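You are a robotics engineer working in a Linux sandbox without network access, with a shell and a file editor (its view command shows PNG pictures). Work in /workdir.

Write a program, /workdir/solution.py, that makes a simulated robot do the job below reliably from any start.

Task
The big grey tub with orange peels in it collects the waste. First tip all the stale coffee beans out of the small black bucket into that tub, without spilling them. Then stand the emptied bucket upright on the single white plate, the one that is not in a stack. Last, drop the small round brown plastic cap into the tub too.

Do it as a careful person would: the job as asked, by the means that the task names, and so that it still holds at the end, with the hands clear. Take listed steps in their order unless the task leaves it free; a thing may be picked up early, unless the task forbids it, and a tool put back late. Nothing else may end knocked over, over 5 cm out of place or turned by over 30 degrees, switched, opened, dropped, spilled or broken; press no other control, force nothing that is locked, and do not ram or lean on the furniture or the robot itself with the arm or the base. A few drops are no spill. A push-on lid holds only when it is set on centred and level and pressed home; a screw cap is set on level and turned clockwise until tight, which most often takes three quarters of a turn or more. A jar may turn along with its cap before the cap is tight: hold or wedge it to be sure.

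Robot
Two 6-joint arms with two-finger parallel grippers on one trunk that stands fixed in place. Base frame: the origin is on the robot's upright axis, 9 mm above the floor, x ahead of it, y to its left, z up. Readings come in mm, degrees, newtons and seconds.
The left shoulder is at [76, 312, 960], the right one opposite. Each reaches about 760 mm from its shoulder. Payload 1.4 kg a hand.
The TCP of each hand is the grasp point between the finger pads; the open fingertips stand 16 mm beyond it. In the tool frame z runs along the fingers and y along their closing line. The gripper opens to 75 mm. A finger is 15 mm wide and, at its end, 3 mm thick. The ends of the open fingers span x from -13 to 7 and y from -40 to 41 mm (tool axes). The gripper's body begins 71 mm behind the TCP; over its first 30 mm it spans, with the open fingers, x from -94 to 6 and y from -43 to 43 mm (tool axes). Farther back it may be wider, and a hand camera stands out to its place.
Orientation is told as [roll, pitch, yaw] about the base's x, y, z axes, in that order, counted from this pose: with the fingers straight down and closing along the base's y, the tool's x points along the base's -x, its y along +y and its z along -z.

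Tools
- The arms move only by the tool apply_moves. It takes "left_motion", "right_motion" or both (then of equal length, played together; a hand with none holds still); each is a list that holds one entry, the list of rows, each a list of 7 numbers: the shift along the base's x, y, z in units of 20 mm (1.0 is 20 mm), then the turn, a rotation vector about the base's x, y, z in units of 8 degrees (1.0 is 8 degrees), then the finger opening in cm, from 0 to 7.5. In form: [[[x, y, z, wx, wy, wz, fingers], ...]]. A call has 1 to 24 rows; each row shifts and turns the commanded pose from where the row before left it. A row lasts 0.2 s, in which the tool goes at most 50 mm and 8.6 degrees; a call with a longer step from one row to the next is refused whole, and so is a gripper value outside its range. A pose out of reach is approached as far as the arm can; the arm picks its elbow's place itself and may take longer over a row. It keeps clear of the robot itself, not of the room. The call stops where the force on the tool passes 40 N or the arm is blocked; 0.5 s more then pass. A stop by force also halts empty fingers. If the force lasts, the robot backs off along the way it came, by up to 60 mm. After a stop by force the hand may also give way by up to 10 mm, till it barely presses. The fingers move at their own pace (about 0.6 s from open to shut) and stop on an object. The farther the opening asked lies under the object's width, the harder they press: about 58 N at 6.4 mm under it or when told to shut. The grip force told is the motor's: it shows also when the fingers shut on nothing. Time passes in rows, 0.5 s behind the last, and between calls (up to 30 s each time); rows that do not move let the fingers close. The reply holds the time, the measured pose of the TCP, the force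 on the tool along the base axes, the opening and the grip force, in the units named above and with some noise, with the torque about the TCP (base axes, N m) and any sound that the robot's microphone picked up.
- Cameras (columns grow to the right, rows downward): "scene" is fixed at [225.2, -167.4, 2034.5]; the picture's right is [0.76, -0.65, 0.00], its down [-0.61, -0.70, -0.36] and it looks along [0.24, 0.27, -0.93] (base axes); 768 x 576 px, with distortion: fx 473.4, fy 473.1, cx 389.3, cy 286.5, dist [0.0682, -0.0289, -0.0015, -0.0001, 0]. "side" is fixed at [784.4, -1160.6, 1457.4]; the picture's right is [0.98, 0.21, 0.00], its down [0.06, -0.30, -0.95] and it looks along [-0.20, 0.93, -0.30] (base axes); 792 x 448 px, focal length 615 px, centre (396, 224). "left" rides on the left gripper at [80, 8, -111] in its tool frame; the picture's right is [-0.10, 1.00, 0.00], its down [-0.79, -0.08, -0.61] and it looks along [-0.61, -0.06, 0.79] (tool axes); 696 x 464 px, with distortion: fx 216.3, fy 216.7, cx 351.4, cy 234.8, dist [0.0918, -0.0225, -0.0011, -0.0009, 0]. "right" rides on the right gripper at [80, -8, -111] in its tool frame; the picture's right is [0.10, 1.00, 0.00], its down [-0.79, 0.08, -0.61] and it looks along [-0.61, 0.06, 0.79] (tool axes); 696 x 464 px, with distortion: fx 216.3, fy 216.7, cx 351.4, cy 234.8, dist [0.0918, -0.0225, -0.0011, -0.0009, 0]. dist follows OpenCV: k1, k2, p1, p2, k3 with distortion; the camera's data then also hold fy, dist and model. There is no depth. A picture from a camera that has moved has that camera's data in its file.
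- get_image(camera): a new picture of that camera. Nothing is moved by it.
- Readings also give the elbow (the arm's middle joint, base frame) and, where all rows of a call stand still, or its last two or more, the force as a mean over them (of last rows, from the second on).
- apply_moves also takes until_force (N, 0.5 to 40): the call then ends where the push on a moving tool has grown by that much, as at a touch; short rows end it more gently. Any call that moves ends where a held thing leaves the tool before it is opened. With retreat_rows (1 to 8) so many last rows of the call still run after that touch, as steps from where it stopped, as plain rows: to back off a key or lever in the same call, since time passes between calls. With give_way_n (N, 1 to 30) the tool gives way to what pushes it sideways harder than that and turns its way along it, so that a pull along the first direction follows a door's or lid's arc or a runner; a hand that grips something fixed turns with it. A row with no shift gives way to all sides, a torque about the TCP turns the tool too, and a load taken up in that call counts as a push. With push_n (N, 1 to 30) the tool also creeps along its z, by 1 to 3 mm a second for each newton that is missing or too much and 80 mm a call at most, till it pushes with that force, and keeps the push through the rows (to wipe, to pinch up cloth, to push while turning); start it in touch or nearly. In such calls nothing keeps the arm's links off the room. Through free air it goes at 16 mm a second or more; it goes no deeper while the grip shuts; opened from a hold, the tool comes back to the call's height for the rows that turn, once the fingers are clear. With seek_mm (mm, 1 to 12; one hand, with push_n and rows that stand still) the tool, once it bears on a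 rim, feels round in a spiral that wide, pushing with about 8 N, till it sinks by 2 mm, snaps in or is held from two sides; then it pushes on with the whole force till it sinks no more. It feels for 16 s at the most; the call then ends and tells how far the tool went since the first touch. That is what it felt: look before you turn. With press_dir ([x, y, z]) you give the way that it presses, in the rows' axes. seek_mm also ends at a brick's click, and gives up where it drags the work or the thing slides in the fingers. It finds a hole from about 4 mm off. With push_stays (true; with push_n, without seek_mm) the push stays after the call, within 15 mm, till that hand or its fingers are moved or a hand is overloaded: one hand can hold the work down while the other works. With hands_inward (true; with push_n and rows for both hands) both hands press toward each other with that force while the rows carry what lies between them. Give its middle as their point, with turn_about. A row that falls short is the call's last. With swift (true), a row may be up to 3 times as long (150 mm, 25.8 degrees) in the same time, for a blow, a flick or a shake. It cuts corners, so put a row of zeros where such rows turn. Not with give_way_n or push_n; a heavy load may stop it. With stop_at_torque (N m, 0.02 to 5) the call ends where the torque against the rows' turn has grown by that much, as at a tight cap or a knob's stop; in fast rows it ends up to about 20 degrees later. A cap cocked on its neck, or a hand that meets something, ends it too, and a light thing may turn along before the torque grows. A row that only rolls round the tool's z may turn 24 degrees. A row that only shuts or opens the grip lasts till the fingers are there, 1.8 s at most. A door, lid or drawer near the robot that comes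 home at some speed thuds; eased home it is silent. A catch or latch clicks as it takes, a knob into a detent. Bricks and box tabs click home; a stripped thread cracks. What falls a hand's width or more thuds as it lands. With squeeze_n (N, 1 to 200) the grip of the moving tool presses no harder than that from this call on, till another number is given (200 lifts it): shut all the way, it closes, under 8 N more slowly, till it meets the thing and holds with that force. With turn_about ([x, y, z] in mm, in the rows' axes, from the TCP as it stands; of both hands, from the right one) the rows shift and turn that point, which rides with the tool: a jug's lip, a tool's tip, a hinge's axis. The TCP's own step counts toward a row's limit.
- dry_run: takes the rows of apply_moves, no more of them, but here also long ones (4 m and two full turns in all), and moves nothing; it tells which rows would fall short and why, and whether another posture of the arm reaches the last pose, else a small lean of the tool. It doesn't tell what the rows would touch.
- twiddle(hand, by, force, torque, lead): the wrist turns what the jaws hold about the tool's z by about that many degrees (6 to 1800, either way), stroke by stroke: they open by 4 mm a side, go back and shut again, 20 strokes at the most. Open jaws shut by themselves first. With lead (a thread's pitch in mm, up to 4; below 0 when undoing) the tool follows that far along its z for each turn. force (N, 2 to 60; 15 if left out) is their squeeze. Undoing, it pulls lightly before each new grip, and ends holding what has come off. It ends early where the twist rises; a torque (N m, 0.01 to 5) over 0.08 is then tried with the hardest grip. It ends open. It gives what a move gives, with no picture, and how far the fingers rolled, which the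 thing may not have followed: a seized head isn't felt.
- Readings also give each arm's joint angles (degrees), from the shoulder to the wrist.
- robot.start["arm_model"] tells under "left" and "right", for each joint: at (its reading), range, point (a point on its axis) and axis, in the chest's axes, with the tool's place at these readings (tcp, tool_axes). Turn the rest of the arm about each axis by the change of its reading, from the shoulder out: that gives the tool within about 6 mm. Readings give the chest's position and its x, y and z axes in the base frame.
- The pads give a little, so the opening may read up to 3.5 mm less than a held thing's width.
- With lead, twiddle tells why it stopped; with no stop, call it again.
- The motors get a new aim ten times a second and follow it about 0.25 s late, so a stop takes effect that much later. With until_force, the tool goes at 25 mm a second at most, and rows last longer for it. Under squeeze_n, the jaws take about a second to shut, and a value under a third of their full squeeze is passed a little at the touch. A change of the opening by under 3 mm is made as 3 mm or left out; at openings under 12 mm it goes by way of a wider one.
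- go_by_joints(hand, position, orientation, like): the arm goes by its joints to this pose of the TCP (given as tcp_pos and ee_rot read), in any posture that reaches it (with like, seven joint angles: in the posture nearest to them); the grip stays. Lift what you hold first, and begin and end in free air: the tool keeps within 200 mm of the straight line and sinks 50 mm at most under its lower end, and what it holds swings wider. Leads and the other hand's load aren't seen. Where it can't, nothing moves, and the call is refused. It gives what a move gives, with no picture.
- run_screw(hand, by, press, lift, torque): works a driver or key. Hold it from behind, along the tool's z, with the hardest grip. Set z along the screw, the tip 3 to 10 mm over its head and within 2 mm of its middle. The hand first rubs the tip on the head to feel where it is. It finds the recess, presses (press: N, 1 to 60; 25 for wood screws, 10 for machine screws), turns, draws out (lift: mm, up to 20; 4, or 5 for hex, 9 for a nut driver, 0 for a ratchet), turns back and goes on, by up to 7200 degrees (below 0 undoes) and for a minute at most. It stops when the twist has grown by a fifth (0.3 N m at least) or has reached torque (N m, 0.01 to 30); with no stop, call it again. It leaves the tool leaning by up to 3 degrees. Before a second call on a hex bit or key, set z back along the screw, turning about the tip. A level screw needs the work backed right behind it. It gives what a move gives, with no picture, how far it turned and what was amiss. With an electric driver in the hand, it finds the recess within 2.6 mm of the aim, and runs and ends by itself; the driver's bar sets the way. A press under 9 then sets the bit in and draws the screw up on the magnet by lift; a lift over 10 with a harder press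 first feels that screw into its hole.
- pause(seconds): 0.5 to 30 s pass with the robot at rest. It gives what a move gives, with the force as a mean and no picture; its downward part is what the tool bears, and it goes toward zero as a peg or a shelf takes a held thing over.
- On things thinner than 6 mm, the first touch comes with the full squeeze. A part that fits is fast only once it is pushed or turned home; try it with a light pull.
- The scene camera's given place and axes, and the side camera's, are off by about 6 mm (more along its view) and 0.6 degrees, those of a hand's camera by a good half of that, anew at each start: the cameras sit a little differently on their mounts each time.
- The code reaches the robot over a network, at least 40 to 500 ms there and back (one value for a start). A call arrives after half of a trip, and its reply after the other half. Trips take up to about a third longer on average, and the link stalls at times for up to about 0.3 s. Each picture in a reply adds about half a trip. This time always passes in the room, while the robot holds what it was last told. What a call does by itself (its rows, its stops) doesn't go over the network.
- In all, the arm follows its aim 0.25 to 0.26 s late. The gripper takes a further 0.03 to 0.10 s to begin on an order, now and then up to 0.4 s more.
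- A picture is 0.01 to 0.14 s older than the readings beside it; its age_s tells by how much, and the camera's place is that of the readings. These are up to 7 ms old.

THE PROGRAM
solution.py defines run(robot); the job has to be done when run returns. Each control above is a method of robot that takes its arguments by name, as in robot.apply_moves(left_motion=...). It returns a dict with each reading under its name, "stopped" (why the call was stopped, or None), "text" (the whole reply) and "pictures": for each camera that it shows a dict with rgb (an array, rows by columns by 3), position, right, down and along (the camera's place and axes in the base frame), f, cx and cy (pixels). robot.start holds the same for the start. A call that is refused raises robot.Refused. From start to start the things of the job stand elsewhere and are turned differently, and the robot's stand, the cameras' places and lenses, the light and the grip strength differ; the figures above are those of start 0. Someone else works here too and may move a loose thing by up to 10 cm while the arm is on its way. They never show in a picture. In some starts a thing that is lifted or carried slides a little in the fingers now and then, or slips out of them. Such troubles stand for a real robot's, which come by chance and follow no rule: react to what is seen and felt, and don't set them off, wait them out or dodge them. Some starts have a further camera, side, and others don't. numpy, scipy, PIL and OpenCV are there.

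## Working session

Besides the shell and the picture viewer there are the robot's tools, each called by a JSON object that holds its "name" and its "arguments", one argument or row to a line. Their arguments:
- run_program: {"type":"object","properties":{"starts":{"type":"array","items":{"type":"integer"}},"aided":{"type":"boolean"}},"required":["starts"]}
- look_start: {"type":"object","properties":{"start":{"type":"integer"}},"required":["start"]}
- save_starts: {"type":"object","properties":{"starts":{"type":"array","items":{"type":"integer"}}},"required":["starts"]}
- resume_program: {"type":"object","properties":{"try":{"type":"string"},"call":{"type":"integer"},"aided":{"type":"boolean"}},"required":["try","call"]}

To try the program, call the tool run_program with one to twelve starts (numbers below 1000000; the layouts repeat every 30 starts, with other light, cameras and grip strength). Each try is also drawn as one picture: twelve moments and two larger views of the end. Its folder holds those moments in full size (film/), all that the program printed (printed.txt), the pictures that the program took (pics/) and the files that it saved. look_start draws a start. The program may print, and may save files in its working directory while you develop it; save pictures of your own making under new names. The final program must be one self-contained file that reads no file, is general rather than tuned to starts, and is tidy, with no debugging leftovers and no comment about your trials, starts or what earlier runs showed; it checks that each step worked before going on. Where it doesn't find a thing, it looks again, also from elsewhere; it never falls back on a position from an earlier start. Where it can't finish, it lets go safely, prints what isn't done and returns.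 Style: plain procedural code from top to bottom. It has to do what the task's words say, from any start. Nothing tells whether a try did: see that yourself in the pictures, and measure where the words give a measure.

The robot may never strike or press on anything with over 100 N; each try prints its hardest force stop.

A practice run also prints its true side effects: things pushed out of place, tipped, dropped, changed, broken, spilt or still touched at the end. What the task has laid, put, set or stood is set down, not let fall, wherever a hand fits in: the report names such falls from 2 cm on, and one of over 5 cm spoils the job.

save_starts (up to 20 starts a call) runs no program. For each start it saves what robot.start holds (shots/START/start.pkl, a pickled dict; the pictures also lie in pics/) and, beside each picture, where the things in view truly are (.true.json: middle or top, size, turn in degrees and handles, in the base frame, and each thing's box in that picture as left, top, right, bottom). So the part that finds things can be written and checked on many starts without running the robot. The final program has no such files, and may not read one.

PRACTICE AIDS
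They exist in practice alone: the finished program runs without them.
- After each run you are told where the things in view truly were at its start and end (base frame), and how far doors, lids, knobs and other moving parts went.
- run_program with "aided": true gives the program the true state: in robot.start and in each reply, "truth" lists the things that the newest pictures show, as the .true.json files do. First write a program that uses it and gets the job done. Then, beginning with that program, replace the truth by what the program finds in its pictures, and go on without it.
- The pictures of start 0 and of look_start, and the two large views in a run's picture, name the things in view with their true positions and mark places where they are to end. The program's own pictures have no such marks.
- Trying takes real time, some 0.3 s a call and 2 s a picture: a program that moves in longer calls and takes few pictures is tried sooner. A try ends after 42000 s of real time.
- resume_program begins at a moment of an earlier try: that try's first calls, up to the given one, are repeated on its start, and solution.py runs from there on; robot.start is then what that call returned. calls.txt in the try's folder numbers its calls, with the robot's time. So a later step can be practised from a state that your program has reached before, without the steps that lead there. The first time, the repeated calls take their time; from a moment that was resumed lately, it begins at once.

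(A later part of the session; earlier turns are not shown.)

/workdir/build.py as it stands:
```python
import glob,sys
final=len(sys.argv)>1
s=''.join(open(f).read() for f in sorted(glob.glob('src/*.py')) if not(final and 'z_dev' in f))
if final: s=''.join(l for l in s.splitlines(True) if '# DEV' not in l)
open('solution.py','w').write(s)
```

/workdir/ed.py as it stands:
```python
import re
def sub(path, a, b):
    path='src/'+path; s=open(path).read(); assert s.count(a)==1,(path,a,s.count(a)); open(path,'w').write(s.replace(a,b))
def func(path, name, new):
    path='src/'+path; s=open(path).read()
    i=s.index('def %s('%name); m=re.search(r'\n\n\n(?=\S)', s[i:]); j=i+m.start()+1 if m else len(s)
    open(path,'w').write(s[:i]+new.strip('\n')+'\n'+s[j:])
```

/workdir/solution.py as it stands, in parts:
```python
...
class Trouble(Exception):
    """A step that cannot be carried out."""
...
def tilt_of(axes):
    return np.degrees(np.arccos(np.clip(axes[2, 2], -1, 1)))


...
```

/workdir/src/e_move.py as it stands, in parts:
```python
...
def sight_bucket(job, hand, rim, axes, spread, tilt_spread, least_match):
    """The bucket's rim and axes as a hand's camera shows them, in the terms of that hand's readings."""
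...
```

```bash
cd /workdir && cat src/d_plan.py src/e_move.py src/z_dev.py
```

```text
# ---------------------------------------------------------------- planning
# A pose is the TCP's place and a matrix whose columns are the tool's axes.

def leaning(heading, lean):
    """Tool axes with the fingers raised by lean from straight down toward a heading."""
    return turn("z", heading) @ turn("y", -lean) @ FINGERS_DOWN


def wrist_axes(azimuth, pitch, yaw, roll):
    return leaning(azimuth, 90 + pitch) @ turn("x", -yaw) @ turn("z", roll)


def posture(hand, tcp, axes):
    """The arm's azimuth, the places of its first wrist joint and its elbow, and whether the joints allow this pose."""
    wrist = tcp - axes @ [44, 0, 166] - ARM_BASE[hand]
    azimuth = bearing(wrist)
    forward, sideways, upward = axes[:, 2] @ turn("z", azimuth)
    pitch, yaw = bearing([forward, upward]), np.degrees(np.arcsin(sideways))
    roll = bearing(axes[:, 0] @ wrist_axes(azimuth, pitch, yaw, 0))
    joint = np.array([np.hypot(*wrist[:2]) - 20, wrist[2]]) - 74 * unit(np.array([forward, upward]))
    span = np.linalg.norm(joint)
    corner = np.degrees(np.arccos(np.clip((FOREARM ** 2 + span ** 2 - UPPER_ARM ** 2) / (2 * FOREARM * span), -1, 1)))
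    slope = bearing(joint) - corner
    allowed = 150 < span < 511 and abs(slope - 13.8 - pitch) < 80 and abs(yaw) < 75 and abs(roll) < 106
    forearm = [joint[0] + 20, 0, joint[1]] - np.outer([0, FOREARM], turn("y", -slope)[:, 0])
    return azimuth, ARM_BASE[hand] + forearm @ turn("z", azimuth).T, allowed


def reachable(hand, poses):
    """Whether the arm can take these poses, with the command raised to make up for its sag."""
    return all(posture(hand, tcp + 20 * UP, axes)[2] for tcp, axes in poses)


def hand_balls(hand, tcp, axes, opening):
    """Middles and radii of balls that cover the camera, the wrist, the fingers and the end of the forearm."""
    balls = [(80, 8 if hand == "left" else -8, -111, 25), (35, 0, -111, 14), (-44, 0, -125, 33), (-44, 0, -166, 36)]
    for x, y, z, radius in ((0, 1, 10, 5), (-10, 3, -20, 12), (-10, 8, -62, 17), (-78, 8, -65, 17)):
        balls += [(x, side * (opening / 2 + y), z, radius) for side in (-1, 1)]
    balls = np.array(balls)
    return np.vstack([tcp + balls[:, :3] @ axes.T, posture(hand, tcp, axes)[1][0]]), np.append(balls[:, 3], 45)


def clearance(job, hand, poses, opening, bucket=None):
    """Least room that a hand on its way through these poses leaves to the tub's wall, the glasses and a bucket."""
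    stations = [hand_balls(hand, tcp, axes, opening) for tcp, axes in poses]
    middles = np.concatenate([np.linspace(a[0], b[0], 8) for a, b in zip(stations, stations[1:])]) - job.shift[hand]
    obstacles = [(np.abs(tub_gap(job.tub, middles) + 20) - 20, TUB_HEIGHT), (glass_gap(job, middles), 90)]
    if bucket is not None:
        obstacles.append((apart(middles, bucket) - BUCKET_RADIUS, BUCKET_HEIGHT + 10))
    gaps = [np.maximum(gap, middles[..., 2] - WORKTOP - height) for gap, height in obstacles]
    return np.min(gaps - stations[0][1])


def glass_gap(job, points):
    return apart(points[..., None, :], job.glasses[::4]).min(axis=-1, initial=1000.0)


def perch(hand, azimuth):
    """A drawn-in pose above all that stands on the worktop."""
    return ARM_BASE[hand] + turn("z", azimuth) @ [280, 0, 200], leaning(azimuth, 48)


def lookout(hand):
    """A high pose from which a hand's camera overlooks the worktop below the fingers."""
    azimuth, heading = (-25, -35) if hand == "left" else (20, 28)
    return ARM_BASE[hand] + turn("z", azimuth) @ [350, 0, 200], leaning(heading, 42)


def raised(pose, back, up):
    """The pose lifted and drawn back against its heading."""
    tcp, axes = pose
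    return tcp + up * UP + back * unit(np.cross(UP, axes[:, 1])), axes


def wall_grip(rim, heading, lean, stance=np.eye(3)):
    """Pose that pinches the collar's right side, short of the ledge inside it and with the palm off the rim."""
    sin, cos = np.sin(np.radians(lean)), np.cos(np.radians(lean))
    tip_depth = min(27.0, 71 * cos - 7)
    offset = [0.5 * tip_depth * sin / cos - 13, -65, 6 * sin + 16 * cos - tip_depth]
    return rim + stance @ turn("z", heading) @ offset, stance @ leaning(heading, lean)


def wall_way(rim, heading, lean, stance=np.eye(3)):
    """Poses down to a wall grip. The first three have the bucket in view, which from high up takes a small lean."""
    extra = max(lean - 54, 0)
    grip = wall_grip(rim, heading, lean, stance)
    return [raised(wall_grip(rim, heading, lean - extra), 85 + 5 * extra, 125),
            *(raised(grip, back, up) for back, up in ((27, 58), (20, 22), (2, 22), (0, 15), (0, 0)))]


def plan_wall_grip(job, hand, bucket):
    """Heading and least lean with which a hand gets at the bucket; None if there is none."""
    rim = bucket + job.shift[hand]
    leans = (54, 57, 60, 63, 66, 69, 72, 75) if hand == "left" else (45, 50, 54, 57, 60, 63, 66, 69, 72, 75)
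    for room, lean, swing in product((22, 10, 0), leans, SWINGS):
        heading = bearing(rim - ARM_BASE[hand]) + swing
        way = wall_way(rim, heading, lean)
        if reachable(hand, way) and clearance(job, hand, way, OPEN_FOR_WALL) > room:
            return heading, lean
    return None


def bucket_points(pose, hold):
    """Points on the rim, the collar's lower edge and the foot of the held bucket."""
    (tcp, axes), (rim, bucket_axes) = pose, hold
    own = np.vstack([ring(24) * radius + height * UP for wall in BUCKET["walls"] for radius, height in wall])
    return tcp + (rim + own @ bucket_axes.T) @ axes.T


def plan_standing(job, hand, place):
    """Pose in which the held bucket stands with its rim at this place, as upright as can be; None if there is none."""
    rim = place + job.shift[hand]
    sideways = [0, 1, 0]
    upright = Rotation.align_vectors([job.plumb[hand], sideways], [job.hold[1][:, 2], sideways],
                                     [1000, 1])[0].as_matrix()
    for tilt, room, swing in product((0, 4, 8, 12, 18), (22, 8), SWINGS):
        stance = turn("z", bearing(rim - ARM_BASE[hand]) + swing) @ turn("y", -tilt)
        pose = rim + BUCKET_HEIGHT * (stance[:, 2] - UP) - stance @ upright @ job.hold[0], stance @ upright
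        way = [raised(pose, 80, 125), raised(pose, 25, 50), pose]
        if reachable(hand, way) and clearance(job, hand, way, OPEN_FOR_WALL) > room:
            return pose
    return None


def carried(hand, pose, hold, height):
    """The pose raised till the bucket's foot is at this height, tilted and drawn back as far as the reach asks."""
    tcp, axes = pose
    inward = unit((ARM_BASE[hand] - tcp) * [1, 1, 0])
    for give in range(0, 60, 3):
        tilted = spin(-min(give, 24) * unit(axes[:, 1] * [1, 1, 0])) @ axes
        rise = height - bucket_points((tcp, tilted), hold)[:, 2].min()
        pose = tcp + rise * UP + 3 * max(give - 24, 0) * inward, tilted
        if reachable(hand, [raised(pose, 0, 10)]):
            break
    return pose


def places_between(origin, *others):
    """Places in the triangle between three things, and so surely on the worktop."""
    shares = np.array([s for s in product(np.arange(0, 0.9, 0.04), repeat=2) if sum(s) <= 1])
    return origin + shares @ (np.array(others) - origin) * [1, 1, 0]


def free_place(job, giver, taker):
    """A clear place on the worktop where one hand can stand the bucket, as near the next hand as need be."""
    places = places_between(job.bucket, job.plate, job.cap)
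    clear = ((tub_gap(job.tub, places) > BUCKET_RADIUS + 30) & (glass_gap(job, places) > BUCKET_RADIUS + 35)
             & (apart(places, job.plate) > 168) & (apart(places, job.cap) > 86))
    cost = np.maximum(apart(places, ARM_BASE[taker]), 600) + 0.2 * apart(places, job.bucket)
    for place in places[clear][np.argsort(cost[clear])]:
        pose = plan_standing(job, giver, place)
        if pose is not None and tilt_of(pose[1] @ job.hold[1]) < 9:
            return place
    return job.bucket


def tipping_pose(job, angles, beyond):
    """Pose with these wrist angles that keeps bucket and hand just above the rim, this far beyond the tub's middle."""
    rim = job.tub["rim"] + job.shift["left"]
    outward = unit((rim - ARM_BASE["left"]) * [1, 1, 0])
    azimuth = bearing(outward)
    for _ in range(12):
        axes = wrist_axes(azimuth, *angles)
        tcp = rim + beyond * outward - axes @ job.hold[0]
        azimuth = (azimuth + posture("left", tcp, axes)[0]) / 2
    middles, radii = hand_balls("left", tcp, axes, 30)
    lowest = min((middles[:, 2] - radii).min(), bucket_points((tcp, axes), job.hold)[:, 2].min() + 15)
    return tcp + (rim[2] + 30 - lowest) * UP, axes


def plan_tipping(job):
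    """Poses of the left hand that empty the bucket. The beans fly toward the robot, so it aims beyond the middle."""
    poses = []
    for angles, extra in zip(TIPPING, (30, 10, 0, 0, 0, 0)):
        options = (raised(tipping_pose(job, angles, beyond), 0, extra) for beyond in range(30, -181, -15))
        poses.append(next((pose for pose in options if reachable("left", [pose])), None))
        if poses[-1] is None:
            raise Trouble("the tub is out of reach for tipping")
    return poses


def plan_cap_way(job, hand, place, rooms=(22, 10, 0, -12)):
    """Poses from high above a place down to the grip round the cap there; None if there are none."""
    top = np.append(place[:2], WORKTOP + CAP_HEIGHT) + job.shift[hand]
    for room, lean, swing in product(rooms, range(20, 51, 5), sorted(range(45, -46, -15), key=abs)):
        heading = bearing(top - ARM_BASE[hand]) + swing
        grip = raised((top, leaning(heading, lean)), CAP_AHEAD, 0)
        way = [(raised(grip, 30, 215)[0], leaning(heading, lean + 18)), raised(grip, 20, 55), grip]
        if reachable(hand, way) and clearance(job, hand, way, OPEN_FOR_CAP, job.bucket) > room:
            return way
    return None


def plan_cap_rest(job):
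    """The right hand's way to the nearest place at which the left hand has room to take the cap."""
    places = places_between(job.cap, job.plate, job.tub["rim"] - [TUB_HALF[0] - 30, 0, 0])
    places = places[(tub_gap(job.tub, places) > 70) & (apart(places, job.plate) > 140)
                    & (apart(places, ARM_BASE["left"]) < 625)]
    for room, place in product((40, 25, 10), places[np.argsort(apart(places, job.cap))]):
        way = plan_cap_way(job, "left", place, [room]) and plan_cap_way(job, "right", place, [room])
        if way:
            return way
    raise Trouble("there is no clear place for the cap")


def plan_drop(job, hand):
    """Poses from above the tub to where the cap is let go, deep inside so that it cannot bounce out."""
    rim = job.tub["rim"] + job.shift[hand]
    outward = unit((rim - ARM_BASE[hand]) * [1, 1, 0])
    for inside, height, short in product((110, 70), range(-85, 160, 15), sorted(range(-60, 200, 20), key=abs)):
        tcp = rim - short * outward + height * UP
        if tub_gap(job.tub, tcp - job.shift[hand]) > -inside:
            continue
        for lean in range(15, 86, 7):
            way = [(tcp + max(85 - height, 55) * UP, leaning(bearing(outward), max(lean + 12, 40))),
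                   (tcp, leaning(bearing(outward), lean))]
            forearm = np.linspace(*posture(hand, *way[1])[1], 10) - job.shift[hand]
            above_rim = np.maximum(tub_gap(job.tub, forearm), forearm[:, 2] - job.tub["rim"][2]).min() > 65
            if above_rim and reachable(hand, way) and clearance(job, hand, way, OPEN_FOR_CAP) > 22:
                return way
    raise Trouble("the tub is out of reach for the cap")


# ---------------------------------------------------------------- moving

def pose_of(job, hand):
    return np.array(job.reading[hand + "_tcp_pos"]), turn("xyz", job.reading[hand + "_ee_rot"]) @ FINGERS_DOWN


def width_of(job, hand):
    return job.reading[hand + "_gripper_width"]


def over_tub(job, hand, margin):
    return job.tub is not None and tub_gap(job.tub, pose_of(job, hand)[0] - job.shift[hand]) < -margin


def at_full_stretch(job):
    return "out of reach" in job.reading["text"]


def send(job, hand, steps, **options):
    """Play steps of shift and turn, up to the first that is out of reach; a call that is stopped is a trouble."""
    rows = [[*map(float, step[:3] / 20), *map(float, step[3:] / 8), job.opening[hand] / 10] for step in steps]
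    for first in range(0, len(rows), 24):
        try:
            job.reading = job.robot.apply_moves(**{hand + "_motion": [rows[first:first + 24]]}, **options)
        except job.robot.Refused as refusal:
            raise Trouble(refusal) from refusal
        dev_reply(job, hand)  # DEV
        if job.reading["stopped"]:
            raise Trouble(job.reading["stopped"])
        if at_full_stretch(job):
            break


def nudge(job, hand, shifts):
    send(job, hand, [np.append(shift, np.zeros(3)) for shift in shifts])


def give_way(job, hand, excess):
    """Take back what was asked of a hand beyond the place at which it is held up, and end the step."""
    nudge(job, hand, [20 * unit(-excess)] * int(min(np.linalg.norm(excess), 120) / 20))
    raise Trouble(f"the {hand} hand is held up on its way")


def move(job, hand, poses, pace=28.0, turn_pace=6.5):
    """Go through poses. Steps count from the measured pose, so the arm's present sag is made up for."""
    steps = []
    for (tcp, axes), (next_tcp, next_axes) in zip([pose_of(job, hand)] + poses, poses):
        shift, rotation = next_tcp - tcp, Rotation.from_matrix(next_axes @ axes.T).as_rotvec(degrees=True)
        count = int(max(np.linalg.norm(shift) / pace, np.linalg.norm(rotation) / turn_pace)) + 1
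        steps += [np.append(shift, rotation) / count] * count
    send(job, hand, steps)
    dev_err(job, hand, poses[-1])  # DEV
    miss = poses[-1][0] - pose_of(job, hand)[0]
    if np.linalg.norm(miss) > 60:
        give_way(job, hand, miss)


def settle(job, hand, pose, within=3.0, pace=12.0):
    """Go to a pose and work off what the soft joints leave."""
    pressed = np.zeros(3)
    for _ in range(5):
        move(job, hand, [pose], pace, 4)
        miss = pose[0] - pose_of(job, hand)[0]
        if np.linalg.norm(miss) < within:
            break
        if not at_full_stretch(job):
            pressed += miss
        if np.linalg.norm(pressed) > 65:
            give_way(job, hand, pressed)


def set_fingers(job, hand, opening, **options):
    job.opening[hand] = opening
    send(job, hand, [np.zeros(6)], **options)
    print("  fingers", hand, opening, width_of(job, hand), job.reading[hand + "_grip_force"], pose_of(job, hand)[0])  # DEV


def shake(job, hand):
    nudge(job, hand, np.outer([20, -20, 20, -20, 20, -20, 0, 0, 0], UP))


def ease_down(job, hand, pose):
    """Lower the hand to a pose in small steps; the joints would overshoot on a long one."""
    for _ in range(10):
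        miss = pose[0] - pose_of(job, hand)[0]
        print("   ease", -miss)  # DEV
        if miss[2] > -2:
            break
        nudge(job, hand, [np.clip(0.6 * miss, -4, 4)])


def touch_down(job, hand, pose):
    """Lower the hand in small steps till it bears on something at about this pose, then take the pressure off."""
    move(job, hand, [raised(pose, 0, 24)], 8, 3)
    move(job, hand, [raised(pose, 0, 10)], 4, 3)
    stalls = 0
    for _ in range(18):
        before = pose_of(job, hand)[0]
        nudge(job, hand, [np.append((pose[0] - before)[:2] / 2, -4)])
        above = pose_of(job, hand)[0][2] - pose[0][2]
        stalls = stalls + 1 if before[2] - pose[0][2] - above < 1.5 else 0
        print("   down", stalls, pose_of(job, hand)[0] - pose[0], job.reading[hand + "_wrist_force"], dev_truth(job.reading, "table bin"))  # DEV
        # Well above the expected height, a short stall is only the joints' friction.
        if stalls >= (2 if above < 7 else 5):
            break
    nudge(job, hand, [4 * stalls * UP])


def swing_to(job, hand, azimuth):
    """Poses that draw the arm in and swing it round to an azimuth."""
    now = posture(hand, *pose_of(job, hand))[0]
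    return [perch(hand, a) for a in np.linspace(now, azimuth, 2 + int(abs(azimuth - now) / 25))]


def reach_out(job, hand, pose):
    move(job, hand, swing_to(job, hand, posture(hand, *pose)[0]) + [pose])


def park(job, hand):
    """Take a hand up and out of the scene camera's view of the work."""
    tcp, axes = pose_of(job, hand)
    azimuth = 50 if hand == "left" else -50
    if np.linalg.norm(tcp - perch(hand, azimuth)[0]) < 30:
        return
    stretch = max(apart(tcp, ARM_BASE[hand]) - 245, 0)
    rise = WORKTOP + job.shift[hand][2] + TUB_HEIGHT + np.interp(stretch, (100, 200), (-20, 70)) - tcp[2]
    if rise > 25:
        back = min(stretch, (0.2 if over_tub(job, hand, 0) else 0.6) * rise)
        move(job, hand, [raised((tcp, axes), back, rise)], 20)
    move(job, hand, swing_to(job, hand, azimuth))


# ---------------------------------------------------------------- looking

def take_picture(job, camera):
    return dev_picture(job, camera)  # DEV
    return job.robot.get_image(camera=camera)["pictures"][camera]


def find(job, picture, name):
    if name == "tub":
        return find_tub(picture, WORKTOP)
    if name == "bucket":
        return find_bucket(picture, WORKTOP)
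    if name == "plate":
        return find_plate(picture, WORKTOP, job.plate, job.bucket)
    return job.tub and find_cap(picture, WORKTOP, job.tub)


def note_things(job, picture, names):
    """Note where a picture shows the named things; returns the names of those that it does not show."""
    missing = []
    for name in names:
        found = find(job, picture, name)
        dev_found(job, name, found)  # DEV
        if found is None:
            missing.append(name)
        else:
            setattr(job, name, found)
    return missing


def look_from(job, hand, names):
    """Note where a hand's camera shows the named things; returns the names of those that it does not show."""
    tcp, axes = lookout(hand)
    reach_out(job, hand, (tcp, axes))
    picture = take_picture(job, hand)
    ahead = raised((tcp, axes), -300, WORKTOP + BUCKET_HEIGHT - tcp[2])[0]
    with suppress(Trouble):
        rim, _ = sight_bucket(job, hand, ahead if job.bucket is None else job.bucket, np.eye(3), 45, 2, 0.52)
        if "bucket" in names:
            job.bucket = np.append(rim[:2], WORKTOP + BUCKET_HEIGHT)
            names = [name for name in names if name != "bucket"]
        # The bucket serves as a landmark that sets the camera's axes right.
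        fix = Rotation.align_vectors([job.bucket - picture["position"]], [rim - picture["position"]])[0]
        picture = {**picture, **{axis: fix.apply(picture[axis]) for axis in ("right", "down", "along")}}
    park(job, hand)
    return note_things(job, picture, names)


def look_again(job, missing):
    """Look for things once more from above, then with each hand's camera."""
    missing = note_things(job, take_picture(job, "scene"), missing)
    for hand in ARM_BASE:
        if missing:
            missing = look_from(job, hand, missing)
    if missing:
        raise Trouble(f"the {missing[0]} is not to be seen")


def survey(job):
    """Find all things afresh and note which are hidden from above; returns the picture from there."""
    picture = take_picture(job, "scene")
    job.glasses = find_glasses(picture, WORKTOP)
    job.unseen = note_things(job, picture, ["tub", "bucket", "plate", "cap"])
    needed = [name for name in job.unseen if name in ("tub", "bucket") or getattr(job, name) is None]
    if needed:
        look_again(job, needed)
    return picture


def sight_bucket(job, hand, rim, axes, spread, tilt_spread, least_match):
    """The bucket's rim and axes as a hand's camera shows them, in the terms of that hand's readings."""
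    picture = take_picture(job, hand)
    tcp, tool = pose_of(job, hand)
    usable = clear_of_gripper(picture, tcp, tool, width_of(job, hand))
    field = edge_field(lightness(picture["rgb"]), 1.2, 0.02)
    best_match, best = least_match, None
    for widen in (1, 1.6, 2.5):
        found, found_axes, match = fit_outline(picture, field, usable, BUCKET, rim, axes,
                                               spread * widen, tilt_spread * widen)
        dev_fit(job, hand, picture, "bucket", rim, axes, spread, tilt_spread, found, found_axes, match)  # DEV
        grip = (tcp - found) @ found_axes
        wall_between_fingers = 55 < np.hypot(*grip[:2]) < 82 and abs(grip[2] + 10) < 35
        if match > best_match and (wall_between_fingers or job.load[hand] != "bucket"):
            best_match, best = match + 0.03, (found, found_axes)
        if best_match > 0.55:
            break
    if best is None:
        raise Trouble(f"the {hand} hand does not see the bucket where it should be")
    return best


def sight_hold(job, hand):
    """Note the held bucket's rim and axes in the tool's frame; returns how far the fingertips reach below the rim."""
    if width_of(job, hand) < 1.5:
        raise Trouble("the bucket has left the fingers")
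    tcp, axes = pose_of(job, hand)
    rim, bucket_axes = sight_bucket(job, hand, tcp + axes @ job.hold[0], axes @ job.hold[1], 8, 5, 0.22)
    job.hold = (rim - tcp) @ axes, axes.T @ bucket_axes
    dev_hold(job, hand, job.hold)  # DEV
    return (job.hold[0] - [6, 0, 16]) @ job.hold[1][:, 2]


def sight_cap(job, hand, top, spread):
    """The middle of the cap's top as a hand's camera shows it, in the terms of that hand's readings."""
    picture = take_picture(job, hand)
    usable = clear_of_gripper(picture, *pose_of(job, hand), width_of(job, hand))
    field = edge_field(-np.minimum(warmth(picture["rgb"]), 0.3), 1.0, 0.03)
    for widen in (1, 2):
        found, _, match = fit_outline(picture, field, usable, CAP, top, np.eye(3), spread * widen, 3)
        dev_fit(job, hand, picture, "cap", top, np.eye(3), spread, 3, found, _, match)  # DEV
        if match > 0.13 and np.linalg.norm(found - top) < 4 * spread:
            return found
    raise Trouble(f"the {hand} hand does not see the cap where it should be")


import pickle
LOG = []
SEEN = set()
COUNT = [0]
np.set_printoptions(precision=1, suppress=True, linewidth=200)
_print = print
_out = []
def print(*a):
    with open('log.txt', 'a') as f: _print(*a, file=f)
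    if isinstance(a[0], str) and a[0][:1].isupper(): _print(*a)
def dev_truth(r, name):
    t = [t for t in r.get('truth', []) if t['name'] == name]
    return (t[0]['centre'], t[0].get('tilt'), t[0].get('foot_top_z')) if t else ''
def dev_reply(job, hand):
    r = job.reading
    for k in r:
        if k not in job.robot.start and 'allow' not in k and 'mean' not in k and 'tcp' not in k and '_' not in k and 'chest' not in k and k != 'time': print('  !!', r['time'], k, r[k])
    if any(w in r['text'] for w in ('sound', 'heard', 'microphone')): print('  snd', r['time'], [l for l in r['text'].splitlines() if any(w in l for w in ('sound', 'heard', 'microphone'))])
def dev_err(job, hand, pose):
    q, Q = pose_of(job, hand); r = job.reading
    print('  mv', r['time'], hand, q, 'err', q - pose[0], Rotation.from_matrix(Q @ pose[1].T).as_rotvec(degrees=True), 'F', r[hand + '_wrist_force'], 'w', width_of(job, hand), np.round(r[hand + '_joint angles']).astype(int)[[0, 1, 3, 4, 5, 6]])
def dev_picture(job, camera):
    r = job.robot.get_image(camera=camera)
    job.last = r
    print('  pic', camera, dev_truth(r, 'table bin'), dev_truth(r, 'lid'))
    return r['pictures'][camera]
def dev_found(job, name, found):
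    print('found', name, found, [(n, round(float(v), 2)) for n, v, *_ in LOG[-2:]])
def dev_fit(job, hand, picture, name, top, axes, spread, tilt, found, found_axes, match):
    COUNT[0] += 1
    print('fit', COUNT[0], name, hand, found, 'moved', found - top, 'tilt', np.degrees(found_axes[:2, 2]), 'match %.2f' % match)
    im = (255 * (picture['rgb'][:, :, ::-1] / 255.) ** .65).astype(np.uint8).copy()
    for q, s in zip(*LOG[-1][2:]):
        if s: cv2.circle(im, tuple(q.round().astype(int)), 1, (0, 0, 255), -1)
    cv2.imwrite('fit%02d.jpg' % COUNT[0], im[::-1, ::-1])
    pickle.dump(dict(picture=picture, name=name, hand=hand, top=top, axes=axes, spread=spread, tilt=tilt, found=found, found_axes=found_axes, match=match, pose=pose_of(job, hand), width=width_of(job, hand)), open('fit%02d.pkl' % COUNT[0], 'wb'))
def dev_hold(job, hand, hold):
    print('hold', hand, hold[0], 'up', (hold[1][:, 2] * 100).round(), 'depth %.1f' % ((hold[0] - [6, 0, 16]) @ hold[1][:, 2]), 'w', width_of(job, hand))
```

```bash
cd /workdir && python3 - <<'E'
from ed import *
sub('e_move.py','''        rim, _ = sight_bucket(job, hand, ahead if job.bucket is None else job.bucket, np.eye(3), 45, 2, 0.52)
''','''        rim, stance = sight_bucket(job, hand, ahead if job.bucket is None else job.bucket, np.eye(3), 45, 2, 0.52)
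        if tilt_of(stance) > 14:
            raise Trouble("the bucket does not stand upright")
''')
E
python3 build.py final && cp solution.py solution_v30.py && cp -r src src_bak6 && awk 'length>120' solution.py | wc -l; grep -n "DEV\|LOG\|dev_" solution.py; python3 -m pyflakes solution.py 2>&1 | head; wc -l solution.py; python3 -c "import solution"; cat inside.py stray.py
```

```text
0
python3.13: No module named pyflakes
1104 solution.py
import glob,sys
from util import *
LOG=[]
exec(open('src/a_head.py').read());exec(open('src/b_scene.py').read())
T=[]
for d in sorted(glob.glob('runs/%s*'%sys.argv[1])):
    fs=sorted(glob.glob(d+'/pics/*_scene.png'))
    if len(fs)<4: continue
    P=[]
    for f in (fs[0],fs[-1]):
        c=loadpic(f);b=find_bucket(c,880.)
        u,v=proj(c,b-[0,0,40]).astype(int)
        im=c['rgb'][v-38:v+38,u-38:u+38,::-1].astype(np.float32)
        P.append(cv2.resize(gam(np.clip(im*3.5,0,255),.6),None,fx=2,fy=2,interpolation=cv2.INTER_CUBIC))
    im=np.hstack(P);cv2.putText(im,d[5:],(2,12),0,.45,(0,0,255),1);T.append(im)
while len(T)%5:T.append(T[0]*0)
cv2.imwrite('v/a.jpg',np.vstack([np.hstack(T[i:i+5]) for i in range(0,len(T),5)]))
import glob,sys
from util import *
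LOG=[]
exec(open('src/a_head.py').read());exec(open('src/b_scene.py').read())
T=[]
for d in sorted(glob.glob('runs/%s*'%sys.argv[1])):
    fs=sorted(glob.glob(d+'/pics/*_scene.png'))
    if len(fs)<4: continue
    a,b=loadpic(fs[1]),loadpic(fs[-1])
    tub=find_tub(b,880.)
    ra,pts,seen=top_view(a,885.,2.);rb=top_view(b,885.,2.)[0]
    df=cv2.GaussianBlur(lightness(rb)-lightness(ra),(0,0),1.)
    bh=cv2.morphologyEx(df,cv2.MORPH_BLACKHAT,np.ones((11,11)))
    out=(tub_gap(tub,sight_line(b,pts,1040.))>-15)&seen
    n,lab,st,cen=cv2.connectedComponentsWithStats((bh>.2).astype(np.uint8))
    c=[cen[i].astype(int) for i in range(1,n) if 4<=st[i,4]<=60 and max(st[i,2:4])<=10 and out[int(cen[i][1]),int(cen[i][0])] and abs(np.median(df[max(0,int(cen[i][1])-9):int(cen[i][1])+9,max(0,int(cen[i][0])-9):int(cen[i][0])+9]))<.15]
    print(d[5:],[pts[v,u][:2].tolist() for u,v in c])
    for u,v in c:
        x,y=proj(b,pts[v,u]).astype(int)
        im=np.hstack([cv2.resize(cv2.getRectSubPix(gam(k['rgb'][:,:,::-1],.7),(40,40),(float(x),float(y))),None,fx=2.5,fy=2.5) for k in (a,b)]);cv2.putText(im,d[5:],(2,12),0,.4,(0,0,255),1);T.append(im)
while len(T)%7:T.append(T[0]*0)
if T: cv2.imwrite('v/a.jpg',np.vstack([np.hstack(T[i:i+7]) for i in range(0,len(T),7)]))
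```

{"name": "run_program", "arguments": {
  "starts": [902,908,918,919,920,922,925,929,903,911,914,927]
}}

```text
start 902: the program ran to its end; ended at 325 s after 160 calls; force stops 0; side effects: none; picture: runs/038_start902/film.png
truly, at the start (base frame, mm): table bin middle [620.0, -84.0, 931.0], turned -86.0 degrees; bussing tub middle [692.0, 204.0, 952.0], turned 176.0 degrees; breakfast plate middle [474.0, -354.0, 884.0], turned 172.0 degrees; lid middle [490.0, -71.0, 881.0], turned 86.0 degrees; squeezed orange peel middle [598.0, 221.0, 891.0], turned -104.0 degrees; clean bench third drawer middle [551.0, -71.0, 739.0], slid to 0.0 (shut 0.0, open 350.0); clean bench second drawer middle [593.0, 477.0, 739.0], slid to 0.0 (shut 0.0, open 350.0); water-spotted glass middle [680.0, -346.0, 916.0], turned 86.0 degrees; juice glass middle [687.0, -256.0, 916.0], turned 86.0 degrees; clean bench fourth drawer middle [509.0, -619.0, 739.0], slid to 0.0 (shut 0.0, open 350.0); squeezed orange peel middle [690.0, 184.0, 891.0], turned -144.0 degrees; glass polisher switch middle [636.0, -589.0, 931.0], turned to -11.0 degrees (shut -11.0, open 11.0)
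truly, at the end (base frame, mm): table bin middle [476.0, -348.0, 940.0], turned -132.0 degrees; bussing tub middle [692.0, 204.0, 952.0], turned 176.0 degrees; breakfast plate middle [474.0, -354.0, 884.0], turned 172.0 degrees; lid middle [753.0, 286.0, 889.0], turned 155.0 degrees
truly, parts that move: clean bench third drawer slides from 0 (shut) to 350 (open) mm: 0 at the start, 0 to 0 on the way, 0 at the end; clean bench second drawer slides from 0 (shut) to 350 (open) mm: 0 at the start, 0 to 0 on the way, 0 at the end; clean bench fourth drawer slides from 0 (shut) to 350 (open) mm: 0 at the start, 0 to 0 on the way, 0 at the end; glass polisher switch turns from -11 (shut) to 11 (open) degrees: -11 at the start, -11 to -11 on the way, -11 at the end; polisher brush turns from 0 (shut) to 360 (open) degrees: 0 at the start, 0 to 0 on the way, 0 at the end
Setback: the bucket is no longer where it was
Done.

start 908: the program ran to its end; ended at 250 s after 140 calls; force stops 0; side effects: none; picture: runs/038_start908/film.png
truly, at the start (base frame, mm): table bin middle [616.0, -82.0, 946.0], turned 100.0 degrees; bussing tub middle [679.0, 252.0, 967.0], turned 177.0 degrees; breakfast plate middle [576.0, -358.0, 899.0], turned 81.0 degrees; lid middle [490.0, -103.0, 896.0], turned 89.0 degrees; squeezed orange peel middle [585.0, 268.0, 906.0], turned -103.0 degrees; clean bench second drawer middle [613.0, 480.0, 755.0], slid to 0.0 (shut 0.0, open 350.0); clean bench third drawer middle [603.0, -69.0, 755.0], slid to 0.0 (shut 0.0, open 350.0); squeezed orange peel middle [678.0, 232.0, 906.0], turned -143.0 degrees; water-spotted glass middle [749.0, -336.0, 932.0], turned 89.0 degrees; clean bench fourth drawer middle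 [594.0, -619.0, 755.0], slid to 0.0 (shut 0.0, open 350.0); juice glass middle [750.0, -246.0, 932.0], turned 89.0 degrees
truly, at the end (base frame, mm): table bin middle [569.0, -354.0, 955.0], turned 81.0 degrees; bussing tub middle [679.0, 252.0, 967.0], turned 177.0 degrees; breakfast plate middle [576.0, -358.0, 899.0], turned 81.0 degrees; lid middle [694.0, 270.0, 923.0], turned 129.0 degrees
truly, parts that move: clean bench second drawer slides from 0 (shut) to 350 (open) mm: 0 at the start, 0 to 0 on the way, 0 at the end; clean bench third drawer slides from 0 (shut) to 350 (open) mm: 0 at the start, 0 to 0 on the way, 0 at the end; clean bench fourth drawer slides from 0 (shut) to 350 (open) mm: 0 at the start, 0 to 0 on the way, 0 at the end; glass polisher switch turns from -11 (shut) to 11 (open) degrees: -11 at the start, -11 to -11 on the way, -11 at the end; polisher brush turns from 0 (shut) to 360 (open) degrees: 0 at the start, 0 to 0 on the way, 0 at the end
Done.

start 918: the program ran to its end; ended at 281 s after 159 calls; force stops 0; side effects: none; picture: runs/038_start918/film.png
truly, at the start (base frame, mm): table bin middle [634.0, -93.0, 931.0], turned 12.0 degrees; bussing tub middle [644.0, 237.0, 952.0], turned -175.0 degrees; breakfast plate middle [480.0, -327.0, 883.0], turned -145.0 degrees; lid middle [502.0, -69.0, 881.0], turned 85.0 degrees; clean bench third drawer middle [576.0, -70.0, 739.0], slid to 0.0 (shut 0.0, open 350.0); water-spotted glass middle [704.0, -346.0, 916.0], turned 85.0 degrees; juice glass middle [711.0, -256.0, 916.0], turned 85.0 degrees; squeezed orange peel middle [549.0, 240.0, 890.0], turned -95.0 degrees; clean bench fourth drawer middle [531.0, -618.0, 739.0], slid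 to 0.0 (shut 0.0, open 350.0)
truly, at the end (base frame, mm): table bin middle [482.0, -324.0, 939.0], turned 5.0 degrees; bussing tub middle [644.0, 237.0, 952.0], turned -175.0 degrees; breakfast plate middle [480.0, -327.0, 883.0], turned -145.0 degrees; lid middle [635.0, 247.0, 896.0], turned 77.0 degrees
truly, parts that move: clean bench third drawer slides from 0 (shut) to 350 (open) mm: 0 at the start, 0 to 0 on the way, 0 at the end; clean bench fourth drawer slides from 0 (shut) to 350 (open) mm: 0 at the start, 0 to 0 on the way, 0 at the end; glass polisher switch turns from -11 (shut) to 11 (open) degrees: -11 at the start, -11 to -11 on the way, -11 at the end; polisher brush turns from 0 (shut) to 360 (open) degrees: 0 at the start, 0 to 0 on the way, 0 at the end
Setback: stopped in row 4 (right hand): the held thing left the tool; the commanded pose is now the measured one
Done.

start 919: the program ran to its end; ended at 317 s after 194 calls; force stops 0; side effects: none; picture: runs/038_start919/film.png
truly, at the start (base frame, mm): table bin middle [606.0, -117.0, 933.0], turned 86.0 degrees; bussing tub middle [585.0, 201.0, 954.0], turned 169.0 degrees; breakfast plate middle [464.0, -344.0, 886.0], turned -108.0 degrees; lid middle [456.0, -106.0, 883.0], turned 86.0 degrees; clean bench third drawer middle [530.0, -106.0, 742.0], slid to 0.0 (shut 0.0, open 350.0); juice glass middle [667.0, -291.0, 918.0], turned 86.0 degrees; water-spotted glass middle [661.0, -381.0, 918.0], turned 86.0 degrees; squeezed orange peel middle [493.0, 230.0, 893.0], turned -111.0 degrees; clean bench fourth drawer middle [490.0, -655.0, 742.0], slid to 0.0 (shut 0.0, open 350.0); clean bench second drawer middle [570.0, 442.0, 742.0], slid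 to 0.0 (shut 0.0, open 350.0)
truly, at the end (base frame, mm): table bin middle [465.0, -343.0, 942.0], turned 45.0 degrees; bussing tub middle [585.0, 201.0, 954.0], turned 169.0 degrees; breakfast plate middle [464.0, -344.0, 886.0], turned -108.0 degrees; lid middle [580.0, 211.0, 909.0], turned 105.0 degrees
truly, parts that move: clean bench third drawer slides from 0 (shut) to 350 (open) mm: 0 at the start, 0 to 0 on the way, 0 at the end; clean bench fourth drawer slides from 0 (shut) to 350 (open) mm: 0 at the start, 0 to 0 on the way, 0 at the end; clean bench second drawer slides from 0 (shut) to 350 (open) mm: 0 at the start, 0 to 0 on the way, 0 at the end; glass polisher switch turns from -11 (shut) to 11 (open) degrees: -11 at the start, -11 to -11 on the way, -11 at the end; eighth double wall unit light button slides from 0 (shut) to 2 (open) mm: -0 at the start, -0 to -0 on the way, -0 at the end; polisher brush turns from 0 (shut) to 360 (open) degrees: 0 at the start, 0 to 0 on the way, 0 at the end
Setback: stopped in row 5 (left hand): the held thing left the tool; the commanded pose is now the measured one
Setback: stopped in row 5 (left hand): the held thing left the tool; the commanded pose is now the measured one
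Done.

start 920: the program ran to its end; ended at 233 s after 123 calls; force stops 0; side effects: none; picture: runs/038_start920/film.png
truly, at the start (base frame, mm): table bin middle [634.0, -47.0, 930.0], turned 78.0 degrees; bussing tub middle [661.0, 227.0, 951.0], turned 174.0 degrees; breakfast plate middle [511.0, -294.0, 882.0], turned -68.0 degrees; lid middle [450.0, -42.0, 880.0], turned 84.0 degrees; squeezed orange peel middle [567.0, 247.0, 889.0], turned -106.0 degrees; clean bench third drawer middle [557.0, -104.0, 738.0], slid to 0.0 (shut 0.0, open 350.0); clean bench second drawer middle [617.0, 443.0, 738.0], slid to 0.0 (shut 0.0, open 350.0); water-spotted glass middle [677.0, -382.0, 915.0], turned 84.0 degrees; juice glass middle [687.0, -293.0, 915.0], turned 84.0 degrees; squeezed orange peel middle [658.0, 207.0, 889.0], turned -146.0 degrees; clean bench fourth drawer middle [497.0, -650.0, 738.0], slid to 0.0 (shut 0.0, open 350.0)
truly, at the end (base frame, mm): table bin middle [508.0, -285.0, 938.0], turned 58.0 degrees; bussing tub middle [661.0, 227.0, 951.0], turned 174.0 degrees; breakfast plate middle [511.0, -294.0, 882.0], turned -68.0 degrees; lid middle [685.0, 237.0, 905.0], turned 121.0 degrees
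truly, parts that move: clean bench third drawer slides from 0 (shut) to 350 (open) mm: 0 at the start, 0 to 0 on the way, 0 at the end; clean bench second drawer slides from 0 (shut) to 350 (open) mm: 0 at the start, 0 to 0 on the way, 0 at the end; clean bench fourth drawer slides from 0 (shut) to 350 (open) mm: 0 at the start, 0 to 0 on the way, 0 at the end; glass polisher switch turns from -11 (shut) to 11 (open) degrees: -11 at the start, -11 to -11 on the way, -11 at the end; polisher brush turns from 0 (shut) to 360 (open) degrees: 0 at the start, 0 to 0 on the way, 0 at the end
Done.

start 922: the program ran to its end; ended at 207 s after 115 calls; force stops 0; side effects: none; picture: runs/038_start922/film.png
truly, at the start (base frame, mm): table bin middle [665.0, -13.0, 943.0], turned 173.0 degrees; bussing tub middle [754.0, 254.0, 964.0], turned 173.0 degrees; breakfast plate middle [556.0, -211.0, 896.0], turned 64.0 degrees; lid middle [542.0, -13.0, 893.0], turned 83.0 degrees; clean bench third drawer middle [644.0, -109.0, 751.0], slid to 0.0 (shut 0.0, open 350.0); squeezed orange peel middle [661.0, 275.0, 903.0], turned -107.0 degrees; juice glass middle [773.0, -299.0, 928.0], turned 83.0 degrees; water-spotted glass middle [763.0, -389.0, 928.0], turned 83.0 degrees; clean bench fourth drawer middle [581.0, -656.0, 751.0], slid to 0.0 (shut 0.0, open 350.0); clean bench second drawer middle [708.0, 437.0, 751.0], slid to 0.0 (shut 0.0, open 350.0)
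truly, at the end (base frame, mm): table bin middle [555.0, -212.0, 951.0], turned 142.0 degrees; bussing tub middle [754.0, 254.0, 964.0], turned 173.0 degrees; breakfast plate middle [556.0, -211.0, 896.0], turned 64.0 degrees; lid middle [819.0, 342.0, 903.0], turned 110.0 degrees
truly, parts that move: clean bench third drawer slides from 0 (shut) to 350 (open) mm: 0 at the start, 0 to 0 on the way, 0 at the end; clean bench fourth drawer slides from 0 (shut) to 350 (open) mm: 0 at the start, 0 to 0 on the way, 0 at the end; clean bench second drawer slides from 0 (shut) to 350 (open) mm: 0 at the start, 0 to 0 on the way, 0 at the end; glass polisher switch turns from -11 (shut) to 11 (open) degrees: -11 at the start, -11 to -11 on the way, -11 at the end
Done.

start 925: the program ran to its end; ended at 201 s after 115 calls; force stops 0; side effects: none; picture: runs/038_start925/film.png
truly, at the start (base frame, mm): table bin middle [663.0, 12.0, 935.0], turned -86.0 degrees; bussing tub middle [584.0, 342.0, 956.0], turned -170.0 degrees; breakfast plate middle [498.0, -260.0, 888.0], turned 61.0 degrees; lid middle [505.0, 22.0, 885.0], turned 91.0 degrees; squeezed orange peel middle [489.0, 335.0, 895.0], turned -90.0 degrees; clean bench fourth drawer middle [595.0, -522.0, 743.0], slid to 0.0 (shut 0.0, open 350.0); squeezed orange peel middle [588.0, 323.0, 895.0], turned -130.0 degrees; water-spotted glass middle [740.0, -233.0, 920.0], turned 91.0 degrees
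truly, at the end (base frame, mm): table bin middle [497.0, -260.0, 944.0], turned -121.0 degrees; bussing tub middle [584.0, 342.0, 956.0], turned -170.0 degrees; breakfast plate middle [498.0, -260.0, 888.0], turned 61.0 degrees; lid middle [615.0, 396.0, 900.0], turned -175.0 degrees; squeezed orange peel middle [489.0, 335.0, 895.0], turned -90.0 degrees
truly, parts that move: clean bench fourth drawer slides from 0 (shut) to 350 (open) mm: 0 at the start, 0 to 0 on the way, 0 at the end; clean bench third drawer slides from 0 (shut) to 350 (open) mm: 0 at the start, 0 to 0 on the way, 0 at the end; glass polisher switch turns from -11 (shut) to 11 (open) degrees: -11 at the start, -11 to -11 on the way, -11 at the end; polisher brush turns from 0 (shut) to 360 (open) degrees: 0 at the start, 0 to 0 on the way, 0 at the end
Done.

start 929: the program ran to its end; ended at 217 s after 116 calls; force stops 0; side effects: none; picture: runs/038_start929/film.png
truly, at the start (base frame, mm): table bin middle [594.0, 98.0, 941.0], turned 86.0 degrees; bussing tub middle [652.0, 404.0, 962.0], turned 177.0 degrees; breakfast plate middle [499.0, -223.0, 894.0], turned 42.0 degrees; lid middle [406.0, 108.0, 891.0], turned 83.0 degrees; clean bench fourth drawer middle [509.0, -453.0, 749.0], slid to 0.0 (shut 0.0, open 350.0); squeezed orange peel middle [558.0, 420.0, 901.0], turned -103.0 degrees; glass polisher switch middle [638.0, -427.0, 941.0], turned to -11.0 degrees (shut -11.0, open 11.0); water-spotted glass middle [691.0, -186.0, 926.0], turned 83.0 degrees; squeezed orange peel middle [651.0, 385.0, 901.0], turned -143.0 degrees; juice glass middle [701.0, -97.0, 926.0], turned 83.0 degrees
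truly, at the end (base frame, mm): table bin middle [501.0, -215.0, 950.0], turned 64.0 degrees; bussing tub middle [652.0, 404.0, 962.0], turned 177.0 degrees; breakfast plate middle [499.0, -223.0, 894.0], turned 42.0 degrees; lid middle [685.0, 419.0, 912.0], turned 147.0 degrees; dishwasher switch middle [260.0, -862.0, 1206.0], turned to -11.0 degrees (shut -11.0, open 11.0); squeezed orange peel middle [558.0, 420.0, 901.0], turned -103.0 degrees
truly, parts that move: clean bench fourth drawer slides from 0 (shut) to 350 (open) mm: 0 at the start, 0 to 0 on the way, 0 at the end; glass polisher switch turns from -11 (shut) to 11 (open) degrees: -11 at the start, -11 to -11 on the way, -11 at the end; clean bench third drawer slides from 0 (shut) to 350 (open) mm: 0 at the start, 0 to 0 on the way, 0 at the end; dishwasher switch turns from -11 (shut) to 11 (open) degrees: -11 at the start, -11 to -11 on the way, -11 at the end; polisher brush turns from 0 (shut) to 360 (open) degrees: 0 at the start, 0 to 0 on the way, 0 at the end
Done.

start 903: the program ran to its end; ended at 251 s after 135 calls; force stops 0; side effects: none; picture: runs/038_start903/film.png
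truly, at the start (base frame, mm): table bin middle [660.0, 77.0, 944.0], turned -166.0 degrees; bussing tub middle [631.0, 360.0, 965.0], turned -176.0 degrees; breakfast plate middle [601.0, -175.0, 897.0], turned -176.0 degrees; lid middle [471.0, 59.0, 894.0], turned 94.0 degrees; squeezed orange peel middle [536.0, 364.0, 904.0], turned -96.0 degrees; clean bench fourth drawer middle [623.0, -513.0, 752.0], slid to 0.0 (shut 0.0, open 350.0); squeezed orange peel middle [632.0, 340.0, 904.0], turned -136.0 degrees; clean bench second drawer middle [549.0, 584.0, 752.0], slid to 0.0 (shut 0.0, open 350.0)
truly, at the end (base frame, mm): table bin middle [595.0, -173.0, 953.0], turned 112.0 degrees; bussing tub middle [631.0, 360.0, 965.0], turned -176.0 degrees; breakfast plate middle [601.0, -175.0, 897.0], turned -176.0 degrees; lid middle [649.0, 369.0, 920.0], turned 138.0 degrees; squeezed orange peel middle [536.0, 364.0, 904.0], turned -96.0 degrees
truly, parts that move: clean bench fourth drawer slides from 0 (shut) to 350 (open) mm: 0 at the start, 0 to 0 on the way, 0 at the end; clean bench second drawer slides from 0 (shut) to 350 (open) mm: 0 at the start, 0 to 0 on the way, 0 at the end; clean bench third drawer slides from 0 (shut) to 350 (open) mm: 0 at the start, 0 to 0 on the way, 0 at the end; glass polisher switch turns from -11 (shut) to 11 (open) degrees: -11 at the start, -11 to -11 on the way, -11 at the end; polisher brush turns from 0 (shut) to 360 (open) degrees: 0 at the start, 0 to 0 on the way, 0 at the end
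Setback: stopped in row 5 (left hand): the held thing left the tool; the commanded pose is now the measured one
Done.

start 911: the program ran to its end; ended at 270 s after 123 calls; force stops 0; side effects: none; picture: runs/038_start911/film.png
truly, at the start (base frame, mm): table bin middle [570.0, -25.0, 936.0], turned -96.0 degrees; bussing tub middle [611.0, 300.0, 957.0], turned 14.0 degrees; breakfast plate middle [491.0, -308.0, 889.0], turned -15.0 degrees; lid middle [414.0, -43.0, 886.0], turned 89.0 degrees; clean bench fourth drawer middle [516.0, -548.0, 745.0], slid to 0.0 (shut 0.0, open 350.0); water-spotted glass middle [672.0, -265.0, 922.0], turned 89.0 degrees; squeezed orange peel middle [521.0, 267.0, 896.0], turned 14.0 degrees; juice glass middle [674.0, -175.0, 922.0], turned 89.0 degrees; clean bench third drawer middle [528.0, 2.0, 745.0], slid to 0.0 (shut 0.0, open 350.0); glass polisher switch middle [642.0, -511.0, 936.0], turned to -11.0 degrees (shut -11.0, open 11.0); squeezed orange peel middle [606.0, 320.0, 896.0], turned 54.0 degrees; clean bench second drawer middle [539.0, 552.0, 745.0], slid to 0.0 (shut 0.0, open 350.0)
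truly, at the end (base frame, mm): table bin middle [496.0, -309.0, 945.0], turned -131.0 degrees; bussing tub middle [611.0, 300.0, 957.0], turned 14.0 degrees; breakfast plate middle [491.0, -308.0, 889.0], turned -15.0 degrees; lid middle [640.0, 283.0, 904.0], turned 142.0 degrees
truly, parts that move: clean bench fourth drawer slides from 0 (shut) to 350 (open) mm: 0 at the start, 0 to 0 on the way, 0 at the end; clean bench third drawer slides from 0 (shut) to 350 (open) mm: 0 at the start, 0 to 0 on the way, 0 at the end; glass polisher switch turns from -11 (shut) to 11 (open) degrees: -11 at the start, -11 to -11 on the way, -11 at the end; clean bench second drawer slides from 0 (shut) to 350 (open) mm: 0 at the start, 0 to 0 on the way, 0 at the end; polisher brush turns from 0 (shut) to 360 (open) degrees: 0 at the start, 0 to 0 on the way, 0 at the end
Setback: the bucket is no longer where it was
Done.

start 914: the program ran to its end; ended at 234 s after 114 calls; force stops 0; side effects: none; picture: runs/038_start914/film.png
truly, at the start (base frame, mm): table bin middle [528.0, -44.0, 946.0], turned 90.0 degrees; bussing tub middle [555.0, 283.0, 967.0], turned -86.0 degrees; breakfast plate middle [472.0, -255.0, 899.0], turned -105.0 degrees; lid middle [378.0, -43.0, 896.0], turned 90.0 degrees; clean bench third drawer middle [523.0, -39.0, 754.0], slid to 0.0 (shut 0.0, open 350.0); squeezed orange peel middle [538.0, 377.0, 905.0], turned -86.0 degrees; juice glass middle [671.0, -214.0, 931.0], turned 90.0 degrees; water-spotted glass middle [671.0, -304.0, 931.0], turned 90.0 degrees; squeezed orange peel middle [575.0, 284.0, 905.0], turned -46.0 degrees; clean bench second drawer middle [528.0, 511.0, 754.0], slid to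 0.0 (shut 0.0, open 350.0); clean bench fourth drawer middle [518.0, -589.0, 754.0], slid to 0.0 (shut 0.0, open 350.0); squeezed orange peel middle [551.0, 187.0, 905.0], turned -6.0 degrees
truly, at the end (base frame, mm): table bin middle [473.0, -249.0, 954.0], turned 58.0 degrees; bussing tub middle [555.0, 283.0, 967.0], turned -86.0 degrees; breakfast plate middle [472.0, -255.0, 899.0], turned -105.0 degrees; lid middle [649.0, 278.0, 900.0], turned 97.0 degrees; squeezed orange peel middle [538.0, 377.0, 905.0], turned -86.0 degrees
truly, parts that move: clean bench third drawer slides from 0 (shut) to 350 (open) mm: 0 at the start, 0 to 0 on the way, 0 at the end; clean bench second drawer slides from 0 (shut) to 350 (open) mm: 0 at the start, 0 to 0 on the way, 0 at the end; clean bench fourth drawer slides from 0 (shut) to 350 (open) mm: 0 at the start, 0 to 0 on the way, 0 at the end; polisher brush turns from 0 (shut) to 360 (open) degrees: 0 at the start, 0 to 0 on the way, 0 at the end; glass polisher switch turns from -11 (shut) to 11 (open) degrees: -11 at the start, -11 to -11 on the way, -11 at the end
Done.

start 927: the program ran to its end; ended at 196 s after 111 calls; force stops 0; side effects: none; picture: runs/038_start927/film.png
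truly, at the start (base frame, mm): table bin middle [529.0, -106.0, 932.0], turned -97.0 degrees; bussing tub middle [582.0, 256.0, 953.0], turned 0.0 degrees; breakfast plate middle [465.0, -394.0, 884.0], turned 18.0 degrees; lid middle [411.0, -101.0, 882.0], turned 85.0 degrees; clean bench third drawer middle [529.0, -59.0, 740.0], slid to 0.0 (shut 0.0, open 350.0); squeezed orange peel middle [487.0, 245.0, 891.0], turned 0.0 degrees; juice glass middle [661.0, -246.0, 917.0], turned 85.0 degrees; water-spotted glass middle [653.0, -336.0, 917.0], turned 85.0 degrees; squeezed orange peel middle [582.0, 276.0, 891.0], turned 40.0 degrees; clean bench fourth drawer middle [476.0, -606.0, 740.0], slid to 0.0 (shut 0.0, open 350.0)
truly, at the end (base frame, mm): table bin middle [464.0, -393.0, 940.0], turned -131.0 degrees; bussing tub middle [582.0, 256.0, 953.0], turned 0.0 degrees; breakfast plate middle [465.0, -394.0, 884.0], turned 18.0 degrees; lid middle [566.0, 177.0, 892.0], turned -171.0 degrees; squeezed orange peel middle [487.0, 245.0, 891.0], turned 0.0 degrees; glass polisher switch middle [604.0, -578.0, 932.0], turned to -11.0 degrees (shut -11.0, open 11.0)
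truly, parts that move: clean bench third drawer slides from 0 (shut) to 350 (open) mm: 0 at the start, 0 to 0 on the way, 0 at the end; clean bench fourth drawer slides from 0 (shut) to 350 (open) mm: 0 at the start, 0 to 0 on the way, 0 at the end; glass polisher switch turns from -11 (shut) to 11 (open) degrees: -11 at the start, -11 to -11 on the way, -11 at the end; eighth double wall unit light button slides from 0 (shut) to 2 (open) mm: -0 at the start, -0 to -0 on the way, -0 at the end; polisher brush turns from 0 (shut) to 360 (open) degrees: 0 at the start, 0 to 0 on the way, 0 at the end; clean bench second drawer slides from 0 (shut) to 350 (open) mm: 0 at the start, 0 to 0 on the way, 0 at the end
Done.
```

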